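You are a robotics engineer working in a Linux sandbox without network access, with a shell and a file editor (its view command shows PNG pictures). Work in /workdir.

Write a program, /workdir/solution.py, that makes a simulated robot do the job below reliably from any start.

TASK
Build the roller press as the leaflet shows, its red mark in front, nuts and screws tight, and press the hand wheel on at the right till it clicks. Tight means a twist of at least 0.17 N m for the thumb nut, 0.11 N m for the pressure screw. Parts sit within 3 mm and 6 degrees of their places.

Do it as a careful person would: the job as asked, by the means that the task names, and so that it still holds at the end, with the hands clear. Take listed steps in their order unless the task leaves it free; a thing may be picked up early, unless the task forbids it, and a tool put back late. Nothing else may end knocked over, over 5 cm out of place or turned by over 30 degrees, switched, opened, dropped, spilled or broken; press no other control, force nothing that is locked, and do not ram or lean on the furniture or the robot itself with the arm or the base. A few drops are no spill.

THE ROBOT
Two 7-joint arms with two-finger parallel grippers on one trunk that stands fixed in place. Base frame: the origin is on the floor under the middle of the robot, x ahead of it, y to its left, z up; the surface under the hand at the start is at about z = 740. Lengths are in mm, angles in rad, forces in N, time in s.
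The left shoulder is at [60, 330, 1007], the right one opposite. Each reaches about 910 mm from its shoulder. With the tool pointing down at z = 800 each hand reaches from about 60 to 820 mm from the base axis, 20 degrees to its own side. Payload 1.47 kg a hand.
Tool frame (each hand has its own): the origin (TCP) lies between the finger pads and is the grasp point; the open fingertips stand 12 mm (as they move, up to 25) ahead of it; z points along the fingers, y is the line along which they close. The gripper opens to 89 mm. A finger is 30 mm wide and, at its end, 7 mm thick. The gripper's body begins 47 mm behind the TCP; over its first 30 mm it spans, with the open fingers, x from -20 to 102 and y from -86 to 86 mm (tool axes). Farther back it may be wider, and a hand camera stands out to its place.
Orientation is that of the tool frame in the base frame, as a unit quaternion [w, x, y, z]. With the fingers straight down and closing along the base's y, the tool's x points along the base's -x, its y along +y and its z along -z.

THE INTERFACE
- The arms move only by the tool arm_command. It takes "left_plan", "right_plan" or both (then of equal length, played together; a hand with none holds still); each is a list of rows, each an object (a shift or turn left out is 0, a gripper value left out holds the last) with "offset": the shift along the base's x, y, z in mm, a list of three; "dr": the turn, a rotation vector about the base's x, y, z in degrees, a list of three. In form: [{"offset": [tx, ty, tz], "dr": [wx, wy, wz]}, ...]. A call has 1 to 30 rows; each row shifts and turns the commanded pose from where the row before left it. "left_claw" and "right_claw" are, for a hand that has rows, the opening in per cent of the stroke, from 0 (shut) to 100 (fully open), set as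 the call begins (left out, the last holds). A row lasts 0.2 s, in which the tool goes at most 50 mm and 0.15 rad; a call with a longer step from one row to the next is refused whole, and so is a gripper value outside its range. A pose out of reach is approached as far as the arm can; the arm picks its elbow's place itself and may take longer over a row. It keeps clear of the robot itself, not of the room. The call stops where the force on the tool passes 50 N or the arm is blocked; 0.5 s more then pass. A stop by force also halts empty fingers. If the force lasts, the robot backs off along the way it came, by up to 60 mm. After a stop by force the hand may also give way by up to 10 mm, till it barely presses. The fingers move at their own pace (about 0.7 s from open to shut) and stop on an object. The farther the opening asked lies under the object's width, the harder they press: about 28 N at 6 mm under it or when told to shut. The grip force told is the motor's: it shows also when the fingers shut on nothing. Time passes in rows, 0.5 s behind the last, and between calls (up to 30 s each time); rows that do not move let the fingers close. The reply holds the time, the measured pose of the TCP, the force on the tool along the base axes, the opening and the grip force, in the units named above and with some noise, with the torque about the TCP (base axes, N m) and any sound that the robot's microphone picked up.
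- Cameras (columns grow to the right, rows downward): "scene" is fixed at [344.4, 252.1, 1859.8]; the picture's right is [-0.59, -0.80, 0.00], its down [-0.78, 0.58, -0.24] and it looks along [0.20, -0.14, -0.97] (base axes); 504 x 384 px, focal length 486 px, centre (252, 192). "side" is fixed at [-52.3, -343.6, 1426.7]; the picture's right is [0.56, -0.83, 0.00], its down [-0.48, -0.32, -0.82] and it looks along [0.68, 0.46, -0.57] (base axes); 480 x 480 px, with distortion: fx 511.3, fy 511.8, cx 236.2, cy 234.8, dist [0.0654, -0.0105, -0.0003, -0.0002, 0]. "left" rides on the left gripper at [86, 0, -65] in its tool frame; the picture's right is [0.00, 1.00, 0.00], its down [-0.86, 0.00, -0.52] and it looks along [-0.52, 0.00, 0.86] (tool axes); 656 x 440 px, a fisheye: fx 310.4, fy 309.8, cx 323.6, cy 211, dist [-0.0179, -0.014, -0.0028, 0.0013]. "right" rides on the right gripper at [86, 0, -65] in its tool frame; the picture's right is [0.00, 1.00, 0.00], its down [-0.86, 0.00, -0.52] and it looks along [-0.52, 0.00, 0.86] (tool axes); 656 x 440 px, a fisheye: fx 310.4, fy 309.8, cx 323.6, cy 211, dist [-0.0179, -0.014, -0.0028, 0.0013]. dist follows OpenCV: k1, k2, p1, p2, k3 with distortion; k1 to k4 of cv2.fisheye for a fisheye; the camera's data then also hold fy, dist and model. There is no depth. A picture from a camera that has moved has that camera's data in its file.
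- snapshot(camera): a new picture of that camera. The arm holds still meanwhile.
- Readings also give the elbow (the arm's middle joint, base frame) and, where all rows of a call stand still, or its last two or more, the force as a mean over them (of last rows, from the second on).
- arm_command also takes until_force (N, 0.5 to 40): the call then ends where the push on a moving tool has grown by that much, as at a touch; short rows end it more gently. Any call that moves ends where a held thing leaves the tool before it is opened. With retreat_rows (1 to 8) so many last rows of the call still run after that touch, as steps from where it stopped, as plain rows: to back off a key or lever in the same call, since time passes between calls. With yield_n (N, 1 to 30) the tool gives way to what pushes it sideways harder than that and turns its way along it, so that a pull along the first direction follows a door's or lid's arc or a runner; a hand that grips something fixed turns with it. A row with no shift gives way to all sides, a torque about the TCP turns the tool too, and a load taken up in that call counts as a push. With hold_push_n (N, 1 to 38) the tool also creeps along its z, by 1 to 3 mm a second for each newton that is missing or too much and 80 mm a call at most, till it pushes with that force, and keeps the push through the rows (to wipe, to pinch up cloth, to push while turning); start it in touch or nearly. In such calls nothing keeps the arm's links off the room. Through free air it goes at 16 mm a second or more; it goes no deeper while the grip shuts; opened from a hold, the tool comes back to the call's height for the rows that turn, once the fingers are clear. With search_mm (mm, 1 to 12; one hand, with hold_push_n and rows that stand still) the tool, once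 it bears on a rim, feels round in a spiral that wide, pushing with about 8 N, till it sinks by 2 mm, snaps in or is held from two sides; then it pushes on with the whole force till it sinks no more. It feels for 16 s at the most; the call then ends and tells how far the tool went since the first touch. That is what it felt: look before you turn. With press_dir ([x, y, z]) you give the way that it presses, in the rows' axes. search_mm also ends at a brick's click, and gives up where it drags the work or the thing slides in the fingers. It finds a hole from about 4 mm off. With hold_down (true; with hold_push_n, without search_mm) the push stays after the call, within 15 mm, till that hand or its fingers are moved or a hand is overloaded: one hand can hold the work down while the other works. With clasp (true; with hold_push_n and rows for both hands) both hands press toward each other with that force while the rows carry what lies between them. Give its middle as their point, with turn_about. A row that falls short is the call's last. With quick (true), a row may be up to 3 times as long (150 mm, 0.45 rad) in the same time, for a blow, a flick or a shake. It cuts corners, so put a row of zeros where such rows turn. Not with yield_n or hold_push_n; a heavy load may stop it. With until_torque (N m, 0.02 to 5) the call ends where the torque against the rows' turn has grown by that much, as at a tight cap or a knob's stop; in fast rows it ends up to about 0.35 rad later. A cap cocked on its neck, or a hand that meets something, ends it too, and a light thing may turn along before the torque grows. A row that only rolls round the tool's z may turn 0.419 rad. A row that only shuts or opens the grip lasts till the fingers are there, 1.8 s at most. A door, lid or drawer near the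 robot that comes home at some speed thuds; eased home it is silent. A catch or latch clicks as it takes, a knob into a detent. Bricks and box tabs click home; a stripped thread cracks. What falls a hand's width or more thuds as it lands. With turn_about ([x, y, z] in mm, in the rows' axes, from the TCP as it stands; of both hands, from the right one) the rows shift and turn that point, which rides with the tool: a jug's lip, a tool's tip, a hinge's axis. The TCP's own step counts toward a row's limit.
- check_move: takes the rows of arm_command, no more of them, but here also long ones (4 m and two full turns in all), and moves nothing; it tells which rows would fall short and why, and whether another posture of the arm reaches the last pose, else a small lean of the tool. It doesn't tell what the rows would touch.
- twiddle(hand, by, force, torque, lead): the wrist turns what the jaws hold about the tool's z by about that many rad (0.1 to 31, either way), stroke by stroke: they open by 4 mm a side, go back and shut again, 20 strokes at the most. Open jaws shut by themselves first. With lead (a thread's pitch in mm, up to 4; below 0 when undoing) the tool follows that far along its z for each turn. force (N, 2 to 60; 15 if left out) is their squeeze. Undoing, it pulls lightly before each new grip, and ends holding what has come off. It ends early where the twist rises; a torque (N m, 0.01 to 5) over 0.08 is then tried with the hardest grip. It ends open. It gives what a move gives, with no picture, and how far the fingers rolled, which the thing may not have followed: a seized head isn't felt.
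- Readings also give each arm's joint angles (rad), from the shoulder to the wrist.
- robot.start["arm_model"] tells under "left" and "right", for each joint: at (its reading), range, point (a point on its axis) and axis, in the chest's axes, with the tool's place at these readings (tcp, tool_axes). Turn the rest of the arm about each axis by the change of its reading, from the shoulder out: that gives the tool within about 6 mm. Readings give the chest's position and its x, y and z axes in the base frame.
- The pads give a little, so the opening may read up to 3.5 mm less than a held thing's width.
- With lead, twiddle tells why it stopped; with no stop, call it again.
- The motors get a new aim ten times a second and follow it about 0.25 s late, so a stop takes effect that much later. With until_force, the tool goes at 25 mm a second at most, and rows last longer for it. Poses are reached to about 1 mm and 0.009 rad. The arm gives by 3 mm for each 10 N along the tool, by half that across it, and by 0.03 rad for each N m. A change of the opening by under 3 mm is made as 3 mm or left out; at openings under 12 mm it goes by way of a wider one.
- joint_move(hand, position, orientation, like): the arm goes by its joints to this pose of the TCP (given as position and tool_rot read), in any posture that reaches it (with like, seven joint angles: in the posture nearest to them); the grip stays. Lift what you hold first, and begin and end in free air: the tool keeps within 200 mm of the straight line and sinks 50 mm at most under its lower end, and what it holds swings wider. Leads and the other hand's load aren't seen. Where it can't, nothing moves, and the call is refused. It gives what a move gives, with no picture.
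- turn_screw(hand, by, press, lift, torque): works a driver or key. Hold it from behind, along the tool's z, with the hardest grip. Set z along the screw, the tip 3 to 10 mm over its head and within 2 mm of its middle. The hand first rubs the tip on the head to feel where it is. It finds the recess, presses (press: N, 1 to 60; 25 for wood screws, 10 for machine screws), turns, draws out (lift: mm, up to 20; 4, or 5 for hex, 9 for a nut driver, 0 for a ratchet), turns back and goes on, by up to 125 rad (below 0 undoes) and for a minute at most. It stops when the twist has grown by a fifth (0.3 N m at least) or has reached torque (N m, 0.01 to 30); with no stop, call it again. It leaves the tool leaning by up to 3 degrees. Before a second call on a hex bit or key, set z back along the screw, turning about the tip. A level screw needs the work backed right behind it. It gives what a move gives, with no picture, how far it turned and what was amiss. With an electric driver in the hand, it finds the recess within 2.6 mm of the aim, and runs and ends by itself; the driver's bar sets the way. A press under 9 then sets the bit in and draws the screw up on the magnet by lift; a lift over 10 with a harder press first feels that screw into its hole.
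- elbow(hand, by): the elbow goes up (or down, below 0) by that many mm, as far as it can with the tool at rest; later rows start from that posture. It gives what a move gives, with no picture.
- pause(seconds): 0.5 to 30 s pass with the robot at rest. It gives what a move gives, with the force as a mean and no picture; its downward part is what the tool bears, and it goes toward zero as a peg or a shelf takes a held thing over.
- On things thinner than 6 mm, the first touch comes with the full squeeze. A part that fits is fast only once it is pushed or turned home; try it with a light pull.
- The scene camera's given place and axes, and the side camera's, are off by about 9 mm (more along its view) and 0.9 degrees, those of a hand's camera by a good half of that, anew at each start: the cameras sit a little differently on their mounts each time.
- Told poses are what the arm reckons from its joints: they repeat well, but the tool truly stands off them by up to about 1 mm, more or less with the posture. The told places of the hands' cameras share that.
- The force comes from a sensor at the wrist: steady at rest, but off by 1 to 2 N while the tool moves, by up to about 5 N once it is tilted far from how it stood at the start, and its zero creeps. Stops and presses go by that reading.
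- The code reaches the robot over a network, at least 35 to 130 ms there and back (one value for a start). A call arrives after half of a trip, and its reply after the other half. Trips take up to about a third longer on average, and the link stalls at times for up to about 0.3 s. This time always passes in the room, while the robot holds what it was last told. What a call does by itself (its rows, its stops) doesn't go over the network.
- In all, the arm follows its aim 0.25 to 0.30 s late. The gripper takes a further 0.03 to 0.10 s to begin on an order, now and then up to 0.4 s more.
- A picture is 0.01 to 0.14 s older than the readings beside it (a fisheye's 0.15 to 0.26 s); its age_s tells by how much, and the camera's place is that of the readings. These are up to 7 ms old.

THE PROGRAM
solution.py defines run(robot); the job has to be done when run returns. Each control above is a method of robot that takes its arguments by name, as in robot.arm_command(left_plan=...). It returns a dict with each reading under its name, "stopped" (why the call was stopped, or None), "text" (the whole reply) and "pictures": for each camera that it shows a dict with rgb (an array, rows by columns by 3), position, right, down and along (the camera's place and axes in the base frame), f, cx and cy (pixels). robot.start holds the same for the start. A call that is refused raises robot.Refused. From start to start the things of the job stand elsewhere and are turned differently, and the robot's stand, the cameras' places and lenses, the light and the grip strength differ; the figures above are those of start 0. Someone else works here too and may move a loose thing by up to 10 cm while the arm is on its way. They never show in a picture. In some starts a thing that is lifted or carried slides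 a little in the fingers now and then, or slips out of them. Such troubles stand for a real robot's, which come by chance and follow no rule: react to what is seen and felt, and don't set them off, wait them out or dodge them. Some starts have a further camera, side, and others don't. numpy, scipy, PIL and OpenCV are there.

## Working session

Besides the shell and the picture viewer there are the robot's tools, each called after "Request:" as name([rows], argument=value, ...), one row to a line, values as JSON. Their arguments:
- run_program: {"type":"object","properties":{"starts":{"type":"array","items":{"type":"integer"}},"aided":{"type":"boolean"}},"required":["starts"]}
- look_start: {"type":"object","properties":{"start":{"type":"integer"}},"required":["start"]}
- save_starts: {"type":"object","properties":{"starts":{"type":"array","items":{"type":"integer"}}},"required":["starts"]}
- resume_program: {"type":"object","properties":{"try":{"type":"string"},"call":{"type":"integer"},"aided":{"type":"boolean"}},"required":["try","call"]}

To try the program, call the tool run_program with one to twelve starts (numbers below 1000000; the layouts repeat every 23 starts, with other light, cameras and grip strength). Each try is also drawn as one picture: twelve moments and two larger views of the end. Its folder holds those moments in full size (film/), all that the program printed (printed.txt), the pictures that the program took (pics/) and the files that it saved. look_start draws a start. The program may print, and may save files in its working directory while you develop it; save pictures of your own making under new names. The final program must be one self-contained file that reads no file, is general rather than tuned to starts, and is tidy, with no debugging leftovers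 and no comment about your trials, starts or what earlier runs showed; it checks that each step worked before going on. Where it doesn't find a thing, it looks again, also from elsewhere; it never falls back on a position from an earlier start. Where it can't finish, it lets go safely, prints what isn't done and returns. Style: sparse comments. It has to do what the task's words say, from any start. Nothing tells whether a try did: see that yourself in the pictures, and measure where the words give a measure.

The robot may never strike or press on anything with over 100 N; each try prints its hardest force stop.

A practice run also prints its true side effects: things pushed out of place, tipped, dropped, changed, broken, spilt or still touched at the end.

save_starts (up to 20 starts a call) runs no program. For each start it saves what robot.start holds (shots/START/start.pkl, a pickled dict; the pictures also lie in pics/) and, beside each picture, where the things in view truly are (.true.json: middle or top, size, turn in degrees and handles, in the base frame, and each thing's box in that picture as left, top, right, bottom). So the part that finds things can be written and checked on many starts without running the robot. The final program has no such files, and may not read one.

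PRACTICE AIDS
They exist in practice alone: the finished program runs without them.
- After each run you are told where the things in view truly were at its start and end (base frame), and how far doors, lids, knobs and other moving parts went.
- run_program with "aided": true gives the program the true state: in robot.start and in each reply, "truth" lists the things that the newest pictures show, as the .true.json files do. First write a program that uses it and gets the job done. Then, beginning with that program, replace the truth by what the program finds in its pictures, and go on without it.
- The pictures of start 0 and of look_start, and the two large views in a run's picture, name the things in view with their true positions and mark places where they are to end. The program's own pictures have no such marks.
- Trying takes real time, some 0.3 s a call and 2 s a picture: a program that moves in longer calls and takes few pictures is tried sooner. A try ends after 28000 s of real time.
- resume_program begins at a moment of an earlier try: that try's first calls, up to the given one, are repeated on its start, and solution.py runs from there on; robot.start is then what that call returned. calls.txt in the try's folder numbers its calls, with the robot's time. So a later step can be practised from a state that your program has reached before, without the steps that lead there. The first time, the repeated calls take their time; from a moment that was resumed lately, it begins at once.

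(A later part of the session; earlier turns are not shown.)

```bash
cd /workdir/dev && cat p1_geometry.py p2_parts.py p4_kin.py p5_arm.py
```

```text
"""Builds the roller press: finds each part by fitting its model to the hand cameras' pictures, then sets it in by feel."""
import dataclasses
import functools
import itertools

import cv2
import numpy as np
from scipy import ndimage
from scipy.spatial.transform import Rotation

# ---------------------------------------------------------------- frames

X, Y, Z = np.eye(3)


def unit(v):
    v = np.asarray(v, float)
    return v / (np.sqrt((v * v).sum(-1, keepdims=True)) + 1e-12)


def shift(x=0.0, y=0.0, z=0.0):
    T = np.eye(4)
    T[:3, 3] = x, y, z
    return T


def turn(axis, degrees):
    T = np.eye(4)
    T[:3, :3] = Rotation.from_rotvec(unit(axis) * np.radians(degrees)).as_matrix()
    return T


def pose(position, R):
    T = np.eye(4)
    T[:3, :3], T[:3, 3] = R[:3, :3], position
    return T


def inv(T):
    return np.linalg.inv(T)


def apply(T, P):
    return np.asarray(P, float) @ T[:3, :3].T + T[:3, 3]


def moved(T, by):
    return shift(*by) @ T


def rotvec(A, B):
    """The turn from B to A about the base axes, in rad."""
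    return Rotation.from_matrix(A[:3, :3] @ B[:3, :3].T).as_rotvec()


def stepped(T, step):
    return pose(T[:3, 3] + step[:3], Rotation.from_rotvec(step[3:]).as_matrix() @ T[:3, :3])


def angle(a, b):
    return float(np.degrees(np.arccos(np.clip(unit(a) @ unit(b), -1, 1))))


def yaw_of(T):
    return float(np.degrees(np.arctan2(T[1, 0], T[0, 0])))


def wrap(degrees, period=360):
    return (degrees + period / 2) % period - period / 2


def dist(a, b):
    return float(np.linalg.norm(np.asarray(a) - np.asarray(b)))


def flat(x, y, z, yaw):
    return shift(x, y, z) @ turn(Z, yaw)


# ---------------------------------------------------------------- shapes

def line_points(a, b, step):
    n = max(1, int(round(dist(a, b) / step)))
    return a + np.outer((np.arange(n) + 0.5) / n, b - a), np.tile(unit(b - a), (n, 1))


def ring_points(centre, axis, radius, step):
    a = np.linspace(0, 2 * np.pi, max(12, int(2 * np.pi * radius / step)), endpoint=False)
    e1, e2 = np.eye(3)[(axis + 1) % 3], np.eye(3)[(axis + 2) % 3]
    return (np.asarray(centre, float) + radius * (np.outer(np.cos(a), e1) + np.outer(np.sin(a), e2)),
            np.outer(-np.sin(a), e1) + np.outer(np.cos(a), e2))


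class Prism:
    """A convex outline, given in the two other axes in their order, drawn out along one axis."""

    def __init__(self, outline, axis, lo, hi):
        others = [i for i in range(3) if i != axis]
        self.ends = np.zeros((2, len(outline), 3))
        self.ends[:, :, others] = outline
        self.ends[0, :, axis], self.ends[1, :, axis] = min(lo, hi), max(lo, hi)
        A, e = self.ends[0], np.eye(3)[axis]
        n = unit(np.cross(np.roll(A, -1, 0) - A, e))
        n *= np.sign(np.sum(n * (A - A.mean(0)), 1))[:, None]
        self.n = np.vstack([n, e, -e])
        self.d = np.r_[np.sum(n * A, 1), max(lo, hi), -min(lo, hi)]

    def edges(self, step):
        A, B = self.ends
        pairs = [*zip(A, np.roll(A, -1, 0)), *zip(B, np.roll(B, -1, 0)), *zip(A, B)]
        return [line_points(a, b, step) for a, b in pairs]


def box(x, y, z):
    return Prism([(x[0], y[0]), (x[1], y[0]), (x[1], y[1]), (x[0], y[1])], 2, *z)


class Cylinder(Prism):
    def __init__(self, radius, axis, lo, hi, at=(0, 0)):
        a = np.arange(16) * np.pi / 8
        super().__init__(np.c_[np.cos(a), np.sin(a)] * radius + at, axis, lo, hi)
        self.radius, self.axis, self.centres = radius, axis, self.ends.mean(1)

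    def edges(self, step):
        return [ring_points(c, self.axis, self.radius, step) for c in self.centres]

    def limbs(self, eye, step):
        P, tangent = line_points(*self.centres, step)
        w = eye - P[0]
        w[self.axis] = 0
        c = self.radius / max(np.linalg.norm(w), 1e-6)
        if c > 0.5:
            return []
        side = np.cross(tangent[0], unit(w)) * np.sqrt(1 - c * c)
        return [(P + self.radius * (c * unit(w) + s * side), tangent) for s in (-1, 1)]


class Shape:
    """A union of convex solids with its edges; marks are further edges drawn on its faces."""

    def __init__(self, solids, marks=(), step=2.0):
        self.solids, self.step = solids, step
        self.n, self.d = np.vstack([s.n for s in solids]), np.concatenate([s.d for s in solids])
        self.first = np.cumsum([0] + [len(s.d) for s in solids[:-1]])
        corners = np.vstack([s.ends.reshape(-1, 3) for s in solids])
        self.lo, self.hi = corners.min(0), corners.max(0)
        self.centre, self.radius = (self.lo + self.hi) / 2, dist(self.lo, self.hi) / 2
        self.corners, self.core = corners, np.vstack([(s.ends.reshape(-1, 3) + s.ends.mean((0, 1))) / 2 for s in solids])
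        skins = [np.vstack([*s.ends, *[e[0] for e in Prism.edges(s, 8) if len(e[0]) > 1]]) for s in solids]
        self.skin, self.cuts = np.vstack(skins), np.cumsum([len(s) for s in skins[:-1]], dtype=int)
        P, tangent = map(np.vstack, zip(*[e for s in solids for e in s.edges(step)]))
        e1 = unit(np.cross(tangent, [0.53, 0.31, 0.79]))
        e2 = np.cross(tangent, e1)
        filled = np.mean([self.depth(P + 0.6 * (np.cos(a) * e1 + np.sin(a) * e2)) < 0
                          for a in np.arange(48) * np.pi / 24 + 0.01], 0)
        keep = (abs(filled - 0.5) > 0.04) & (filled < 0.9)
        self.points = np.vstack([P[keep], *[m[0] for m in marks]])
        self.tangents = np.vstack([tangent[keep], *[m[1] for m in marks]])

    def depth(self, P):
        """About the distance of points from the surface, below 0 inside."""
        return np.maximum.reduceat(P @ self.n.T - self.d, self.first, 1).min(1)

    def entry(self, eye, rays):
        """Where along eye + t * ray the shape is first met; inf if it is not."""
        den = rays @ self.n.T
        den[abs(den) < 1e-9] = 1e-9
        t = (self.d - self.n @ eye) / den
        enter = np.maximum.reduceat(np.where(den < 0, t, -np.inf), self.first, 1)
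        leave = np.minimum.reduceat(np.where(den > 0, t, np.inf), self.first, 1)
        return np.where((enter < leave) & (leave > 0), enter, np.inf).min(1)

    def hides(self, eye, P):
        rays, ahead = P - eye, self.centre - eye
        length = np.sqrt(np.einsum("ij,ij->i", rays, rays))
        hidden = ahead @ ahead - (rays @ ahead / length) ** 2 < self.radius ** 2
        if hidden.any():
            hidden[hidden] = self.entry(eye, rays[hidden] / length[hidden, None]) < length[hidden] - 0.8
        return hidden

    def outline(self, eye):
        """Edge points and their directions as seen from eye."""
        limbs = [e for s in self.solids if isinstance(s, Cylinder) for e in s.limbs(eye, self.step)]
        P, tangent = map(np.vstack, zip((self.points, self.tangents), *limbs))
        seen = ~self.hides(eye, P)
        return P[seen], tangent[seen]


def rectangle(x, y, z, step=2.0):
    c = np.array([(x[0], y[0], z), (x[1], y[0], z), (x[1], y[1], z), (x[0], y[1], z)], float)
    return [line_points(a, b, step) for a, b in zip(c, np.roll(c, -1, 0))]




# ---------------------------------------------------------------- the parts (mm; in the press x is back, y left, z up)

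TABLE, BOARD = 740.0, 746.0
SAME, HALF_TURN = np.eye(4), turn(Z, 180)
STUDS = [(29 * a, 63 * b) for b in (1, -1) for a in (1, -1)]
FEET = [(77 * a, 67 * b, 0) for b in (1, -1) for a in (1, -1)]


def mirrored(outlines, half):
    return [Prism(np.array(o) * [side, 1], 1, -half, half) for o in outlines for side in (-1, 1)]


def holes(places, z, radius):
    return [ring_points((x, 0, z), 2, radius, 1) for x in places]


class Kind:
    """A sort of part. colours: rows of middles and spreads of View.tint; rests: the ways it can lie, with their heights
    over the board; twins: the turns that leave it the same, as does any turn about round_axis;
    pinches: the point, closing direction and width of each way to take it."""

    def __init__(self, name, count, shape, colours, rests, twins, pinches, round_axis=None):
        self.name, self.count, self.shape, self.colours = name, count, shape, np.array(colours)
        self.twins, self.pinches, self.round_axis, self.sure = twins, pinches, round_axis, 0.5
        self.rests = [shift(z=lift - apply(R, shape.corners)[:, 2].min()) @ R for R, lift in rests]

    def period(self, rest):
        """After how many degrees of yaw the resting part looks the same."""
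        P = apply(rest, self.shape.corners)
        middle = shift(*apply(rest, self.shape.centre))
        same = [a for a in (22.5, 180) if self.shape.depth(apply(inv(rest) @ middle @ turn(Z, a) @ inv(middle), P)).max() < 0.3]
        return {22.5: 1, 180: 180}[same[0]] if same else 360


class Part:
    def __init__(self, kind, T):
        self.kind, self.shape, self.pose = kind, kind.shape, T
        self.seat, self.quality, self.level = None, 0.0, True

    @property
    def centre(self):
        return apply(self.pose, self.shape.centre)


def over(z):
    """The half turn about x that swaps the heights 0 and z."""
    return shift(z=z) @ turn(X, 180)


GREY, WHITE = [-0.13, 0.28, -0.05, 0.06, 0.1, 0.5], [-0.13, 0.25, 0.22, 0.055, 0.09, 0.22]
SLATE, BLACK = [-0.13, 0.31, -0.85, 0.06, 0.09, 0.35], [-0.08, 0.28, -1.3, 0.09, 0.16, 0.55]
GREEN, RED = [-0.4, 0.02, -1, 0.17, 0.14, 0.6], [0.65, 0.17, -0.9, 0.22, 0.18, 0.6]
BRASS, BROWN = [0.1, -0.75, -0.45, 0.16, 0.33, 0.65], [0.27, -0.03, -0.65, 0.1, 0.13, 0.4]
CREAM = [-0.11, 0.19, 0.15, 0.05, 0.07, 0.25]
ON_SIDE = turn(X, 90)

BASE = Kind("base", 1, Shape([box((-95, 95), (-85, 85), (0, 14))] + [Cylinder(2.9, 2, 14, 126, at) for at in STUDS],
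                             rectangle((-91, -78.8), (-25, 25), 14), 3),
            [SLATE], [(SAME, 0)], [SAME], [])
CHEEK = Kind("cheek", 2, Shape([box((-84, 84), (-9, 9), (0, 10))] + mirrored([
    [(14, 0), (42, 0), (42, 92), (16, 92), (14, 88)], [(14, 0), (84, 0), (84, 32), (14, 32)],
    [(14, 0), (66.4, 0), (66.4, 38), (64.5, 42), (14, 42)], [(84, 0), (73.6, 0), (73.6, 38), (75.5, 42), (84, 42)]], 9),
    holes((-29, 29), 92, 3.3) + holes((-29, 29), 0, 3.3)),
    [GREEN], [(SAME, 0), (ON_SIDE, 0)], [SAME, HALF_TURN], [((0, 0, 80), X, 84)])
BEARING = Kind("bearing", 4, Shape([box((-13.6, 13.6), (-13.5, 13.5), (0, 12))] + mirrored([
    [(5.35, 0), (13.6, 0), (13.6, 24), (8.4, 24), (5.35, 20)]], 13.5) + [
    box((13.6 * a, 18 * a), (9.55 * b, 13.5 * b), (0, 24)) for a in (-1, 1) for b in (-1, 1)], step=1.3),
    [BRASS], [(SAME, 0), (over(24), 0), (ON_SIDE, 0), (turn(Y, 90), 0)], [SAME, HALF_TURN], [((0, 0, 12), Y, 27)])
RUNNER = Kind("runner", 2, Shape([Cylinder(8, 1, -52.5, 52.5), Cylinder(3, 1, -72, 72)]),
              [WHITE], [(SAME, 0)], [SAME, HALF_TURN], [((0, 0, 0), X, 16)], 1)
ROLLER = Kind("bed roller", 1, Shape([Cylinder(16, 1, -47, 47), Cylinder(5, 1, -77, 77)]),
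              [GREY], [(SAME, 0)], [SAME, HALF_TURN], [((0, 0, 0), X, 32)], 1)
DRIVE = Kind("drive roller", 1, Shape([Cylinder(16, 1, -47, 47), Cylinder(5, 1, -104, 77), Cylinder(9, 1, -85, -82)]),
             [BLACK], [(SAME, 0)], [SAME], [((0, 0, 0), X, 32)], 1)
BED = Kind("sliding bed", 1, Shape([box((-92, 92), (-52.5, 52.5), (0, 6)), box((-66, 66), (-45, 45), (0, 6.6))] + [
    box((80 * a, 92 * a), (-25, 25), (0, 22)) for a in (-1, 1)], step=3),
    [BROWN, CREAM], [(SAME, 6), (SAME, 0)], [SAME, HALF_TURN], [((86, 0, 15), X, 12)])
BRIDGE = Kind("bridge", 2, Shape([box((-42, 42), (-9, 9), (0, 10))], holes((-29, 0, 29), 10, 3.3) + holes((-29, 0, 29), 0, 3.3)),
              [RED], [(SAME, 6), (SAME, 0), (ON_SIDE, 0)], [SAME, HALF_TURN, over(10), over(10) @ HALF_TURN], [((0, 0, 5), Y, 18)])
NUT = Kind("thumb nut", 4, Shape([Cylinder(10.8, 2, 0, 14)], holes([0], 14, 3) + holes([0], 0, 3), 1.3),
           [GREY], [(SAME, 0), (ON_SIDE, 0)], [SAME, over(14)], [((0, 0, 7), Y, 21.6)], 2)
SCREW = Kind("pressure screw", 2, Shape([Cylinder(13.6, 2, 40, 53), Cylinder(2.9, 2, 0, 40)], step=1.5),
             [BLACK], [(SAME, 0), (turn(X, 75), 0), (over(53), 0)], [SAME], [((0, 0, 46.5), Y, 27)], 2)
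WHEEL = Kind("hand wheel", 1, Shape([Cylinder(38, 1, -7, 7), Cylinder(11, 1, -11, 11)], [
    ring_points((0, side * y, 0), 1, r, 1.5) for side in (-1, 1) for y, r in ((7, 27), (11, 5.1))]),
    [GREEN], [(SAME, 0), (ON_SIDE, 0)], [SAME, HALF_TURN], [((0, 0, 0), X, 76)], 1)
STAND = Kind("screw stand", 2, Shape([Cylinder(9, 2, 0, 10)], holes([0], 10, 3.2), 1.3), [[0, 0, 0, 1, 1, 1]], [(SAME, 0)], [SAME], [], 2)
KINDS = [BASE, CHEEK, BED, DRIVE, ROLLER, RUNNER, BRIDGE, WHEEL, BEARING, SCREW, NUT]

IN_A_STAND = (BED, BRIDGE, SCREW)


@dataclasses.dataclass(eq=False)
class Step:
    """A part's seat in the press. It meets its guides entry mm before the seat and may slide down the last drop mm
    by itself; the last fasten mm are screwed or pressed."""
    kind: Kind
    seat: np.ndarray
    entry: float
    drop: float = 0.0
    fasten: float = 0.0
    way: tuple = (0, 0, -1)


SIDES, SHAFT = (63, -63), 79.6
FRAME = [*[Step(CHEEK, shift(0, y, 14), 112) for y in SIDES[::-1]],
         *[Step(BEARING, shift(0, y, 24), 82, drop=22) for y in SIDES],
         *[Step(RUNNER, shift(x, 0, 49), 13) for x in (70, -70)],
         Step(ROLLER, shift(0, 0, 41), 12),
         Step(BED, shift(0, 0, 57), 49),
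         Step(DRIVE, shift(0, 0, SHAFT), 31),
         *[Step(BEARING, shift(0, y, 72.6) @ over(24), 33.4, drop=14) for y in SIDES],
         *[Step(BRIDGE, shift(0, y, 106), 20) for y in SIDES]]
NUTS = [Step(NUT, shift(x, y, 116), 10, fasten=6.3) for x, y in STUDS]
SCREWS = [Step(SCREW, shift(0, y, 96.6), 19.4, fasten=6.9) for y in SIDES]
HAND_WHEEL = Step(WHEEL, shift(0, -96, SHAFT), 19, fasten=1.5, way=(0, 1, 0))
# ---------------------------------------------------------------- the arms

DOWN = np.diag([-1.0, 1.0, -1.0, 1.0])


def skew(a):
    return np.array([[0, -a[2], a[1]], [a[2], 0, -a[0]], [-a[1], a[0], 0]])


class Kinematics:
    """One arm's chain, to tell which tool poses it reaches with its elbow up."""

    def __init__(self, model, chest):
        self.at, self.limits = np.array(model["at"]), np.array(model["range"])
        self.points, self.axes = apply(chest, model["point"]), unit(model["axis"]) @ chest[:3, :3].T
        self.tool = chest @ pose(model["tcp"], Rotation.from_matrix(np.array(model["tool_axes"]).T).as_matrix())
        self.skews = [(skew(a), skew(a) @ skew(a)) for a in self.axes]
        self.shoulder = self.points[0]
        self.ahead = unit(self.forward(np.array([0, 0.3, 0, 1.8, 0, 1.2, 0]))[0][:2, 3] - self.shoulder[:2])

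    def forward(self, q):
        R, t = np.eye(3), np.zeros(3)
        points, axes = np.zeros((7, 3)), np.zeros((7, 3))
        for i, (a, (K, K2)) in enumerate(zip(q - self.at, self.skews)):
            points[i], axes[i] = R @ self.points[i] + t, R @ self.axes[i]
            R = R @ (np.eye(3) + np.sin(a) * K + (1 - np.cos(a)) * K2)
            t = points[i] - R @ self.points[i]
        T = pose(t, R) @ self.tool
        return T, np.r_[np.cross(axes, T[:3, 3] - points).T, 200 * axes.T], axes

    def solve(self, T):
        """Joint angles for a pose, or None. The last joint may come out beyond its range: see room()."""
        wrist = T[:3, 3] - 247 * T[:3, 2] - self.shoulder
        if np.linalg.norm(wrist) > 730:
            return None
        heading = np.arctan2(wrist[1], wrist[0]) - np.arctan2(self.ahead[1], self.ahead[0])
        q = np.array([heading * self.axes[0, 2], 0.3, 0, 1.8, 0, 1.2, 0])
        now, _, axes = self.forward(q)
        q[6] = rotvec(T, now) @ axes[6]
        for _ in range(25):
            now, J, _ = self.forward(q)
            miss = np.r_[T[:3, 3] - now[:3, 3], 200 * rotvec(T, now)]
            if np.linalg.norm(miss) < 0.5:
                q[6] = np.radians(wrap(np.degrees(q[6])))
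                return q if np.all((q[:6] > self.limits[:6, 0] + 0.1) & (q[:6] < self.limits[:6, 1] - 0.1)) else None
            J = np.delete(J, 2, 1)
            step = np.linalg.solve(J.T @ J + 20 * np.eye(6), J.T @ miss)
            q += np.insert(step * min(1, 0.5 / abs(step).max()), 2, 0)
        return None

    def room(self, q):
        """How far (rad) a posture is from the stretched elbow and from the ends of the last joint."""
        return -1.0 if q is None else min(q[3] - 0.62, self.limits[6, 1] - abs(q[6]))




def finger_reach(width):
    """How far the fingertips stand ahead of the TCP."""
    return float(np.interp(width, [0, 20, 30, 45, 60, 76, 89], [24.9, 24.9, 24.6, 23.3, 20.9, 16.7, 12]))


@functools.lru_cache(None)
def hand_shape(width, opened=None, grown=0):
    """The gripper in its tool frame, with the room that the fingers sweep up to a wider opening."""
    solids = [Prism([(-20, -47), (30, -47), (31, -80), (37, -160), (-37, -160), (-25, -80)], 1, -54, 54),
              Cylinder(42, 2, -300, -150), box((-60, -20), (-19, 19), (-124, -80)), box((30, 90), (-8, 8), (-130, -88))]
    if not grown:
        solids.append(box((76, 114), (-16, 16), (-102, -60)))
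    g = grown
    for w in {width, opened or width}:
        h, tip = w / 2, finger_reach(w)
        finger = [(h - g, tip + g), (h + 7 + g, tip + g), (h + 7 + g, tip - 12), (h - g, tip - 12)]
        root = [(h - g, tip - 10 + g), (h + 13 + g, tip - 10 + g), (h + 16 + g, tip - 42), (h - g, tip - 42)]
        link = [(h + 2 - g, tip - 38), (h + 18 + g, tip - 36), (60 + 0.6 * h + g, tip - 63), (52, -80), (12, -60)]
        for side in (-1, 1):
            solids += [Prism(np.array(o) * [side, 1], 0, -15.5 - g, 15.5 + g) for o in (finger, root, link)]
    return Shape(solids, step=8)


def swing_and_yaw(T):
    """An orientation as a lean (rotation vector) after a yaw (degrees) of the upright tool."""
    axis = np.cross(-Z, T[:3, 2])
    swing = unit(axis) * np.radians(angle(-Z, T[:3, 2]))
    return swing, yaw_of(Rotation.from_rotvec(-swing).as_matrix() @ (T @ DOWN)[:3, :3])


def between(A, B, step, yawing=None):
    """Poses on the straight way from A to B; yawing picks the way round."""
    (swing_a, yaw_a), (swing_b, yaw_b) = swing_and_yaw(A), swing_and_yaw(B)
    yaw = wrap(yaw_b - yaw_a) if yawing is None else yawing + wrap(yaw_b - yaw_a - yawing)
    turning = dist(swing_a, swing_b) + np.radians(abs(yaw))
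    n = int(max(dist(A[:3, 3], B[:3, 3]) / step, turning / np.clip(step / 200, 0.03, 0.13))) + 1
    return [stepped(pose(A[:3, 3] + s * (B - A)[:3, 3], turn(Z, yaw_a + s * yaw) @ DOWN),
                    np.r_[0, 0, 0, swing_a + s * (swing_b - swing_a)]) for s in np.arange(1, n + 1) / n]


class Trouble(Exception):
    """A step did not go as planned. lost: a part whose place is no longer known."""

    def __init__(self, what, lost=None):
        super().__init__(what)
        self.lost = lost


class Arm:
    def __init__(self, robot, side):
        start = robot.start
        self.robot, self.side, self.mount = robot, side, MOUNT
        self.kinematics = Kinematics(start["arm_model"][side], pose(start["chest position"], np.array(start["chest axes"]).T))
        self.held = self.hold = self.held_width = self.taken_from = self.wood = self.table = None
        self.bias = np.zeros(3)
        self.read(start)

    def read(self, reply, aim=None):
        """Takes in a reply. The joints move in small steps, so the tool may stand a little off its aim."""
        own = {key[len(self.side) + 1:]: value for key, value in reply.items() if key.startswith(self.side + "_")}
        self.pose = pose(own["position"] + self.bias, Rotation.from_quat(np.roll(own["tool_rot"], -1)).as_matrix())
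        self.aim = self.pose if aim is None else stepped(self.pose, np.r_[
            np.clip((aim - self.pose)[:3, 3], -0.7, 0.7), np.clip(rotvec(aim, self.pose), -0.004, 0.004)])
        self.width, self.joints = own["width"], np.array(own["joint angles"])
        self.force, self.moment = np.array(own.get("mean force", own["contact_force"])), np.array(own["moment"])
        self.stopped, self.text = reply.get("stopped"), reply.get("text", "")
        self.carry_along()
        if self.held and self.width < self.held_width - 4:
            part, self.held, self.aim = self.held, None, self.pose
            raise Trouble(f"the {part.kind.name} slipped out of the fingers", part)

    def call(self, control, **arguments):
        try:
            return getattr(self.robot, control)(**arguments)
        except self.robot.Refused as refusal:
            raise Trouble(f"{control} was refused: {refusal}")

    def carry_along(self):
        if self.held:
            self.held.pose = self.pose @ self.hold

    def follow(self, poses, rest=0, opening=None, **options):
        """Moves through the poses, a row each, and stands for some rows. False if the arm was stopped or fell short."""
        rows = [{"offset": (B - A)[:3, 3].tolist(), "dr": np.degrees(rotvec(B, A)).tolist()}
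                for A, B in zip([self.aim, *poses], poses)] + [{}] * rest
        goal = poses[-1] if poses else self.aim
        if opening is not None:
            options[self.side + "_claw"] = float(np.clip(opening / 0.887, 0, 100))
        for first in range(0, len(rows), 30):
            self.read(self.call("arm_command", **{self.side + "_plan": rows[first:first + 30]}, **options), goal)
            if self.stopped:
                self.aim = self.pose
                return False
        return dist(goal[:3, 3], self.pose[:3, 3]) < 4 and np.linalg.norm(rotvec(goal, self.pose)) < 0.04

    def move(self, T, step=30, **options):
        return self.follow(between(self.aim, T, step), **options)

    def shift(self, by, step=30, **options):
        return self.move(moved(self.aim, by), step, **options)

    def place(self, T):
        """Moves to a near pose and trims off what the joints' steps leave over."""
        self.move(T, 10)
        for _ in range(3):
            miss = (T - self.pose)[:3, 3]
            if np.linalg.norm(miss[:2]) < 0.4:
                break
            self.shift(0.8 * miss)

    def advance(self, way, length, step, force, **options):
        """Goes along way by length or till it is held up, and gives how much is left. A brush in passing does not end it."""
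        end = self.pose[:3, 3] @ way + length
        for _ in range(5):
            if self.shift(way * length, step, until_force=force, **options) and not self.stopped:
                return 0.0
            before, length = length, end - self.pose[:3, 3] @ way
            if length < 0.6 or before - length < 0.6:
                break
        return length

    def grip(self, opening):
        self.follow([], 1, opening)

    def press(self, way, force, rows=2, **options):
        self.follow([], rows, hold_push_n=force, press_dir=list(way), **options)
        self.aim = self.pose

    def ease(self):
        """Gives way to what pushes the tool, until it barely presses."""
        for _ in range(8):
            self.aim = self.pose
            if np.linalg.norm(self.force) < 4.5:
                return
            self.shift(self.force / 3, rest=2)

    def twiddle(self, by, **options):
        self.read(self.call("twiddle", hand=self.side, by=by, **options))

    def swing_to(self, T):
        q = self.kinematics.solve(T)
        self.read(self.call("joint_move", hand=self.side, position=T[:3, 3].tolist(), **({} if q is None else {"like": q.tolist()}),
                            orientation=np.roll(Rotation.from_matrix(T[:3, :3]).as_quat(), 1).tolist()))

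    def yawing_to(self, T):
        """About how far the tool has to yaw to T for its last joint to stay in range."""
        q = self.kinematics.solve(T)
        if q is None:
            return None
        change = q - self.joints
        return float(np.degrees(change[0] + change[2] - change[6]) * self.kinematics.axes[0, 2])

    def look(self):
        picture = self.call("snapshot", camera=self.side)["pictures"][self.side]
        view = View(picture, self, hand_shape(round(self.width), grown=1.5))
        change = (view.tool - self.pose)[:3, 3]
        self.bias, self.aim, self.pose = self.bias + change, moved(self.aim, change), view.tool
        self.carry_along()
        return view

    def viewing(self, point, distance, yaw, lean):
        """The tool pose from which the camera has the point in the clear part of its picture."""
        R = turn(Z, yaw) @ turn(Y, lean) @ DOWN
        return moved(R, point - apply(R @ self.mount, distance * unit([0, -0.15, 1])))
```

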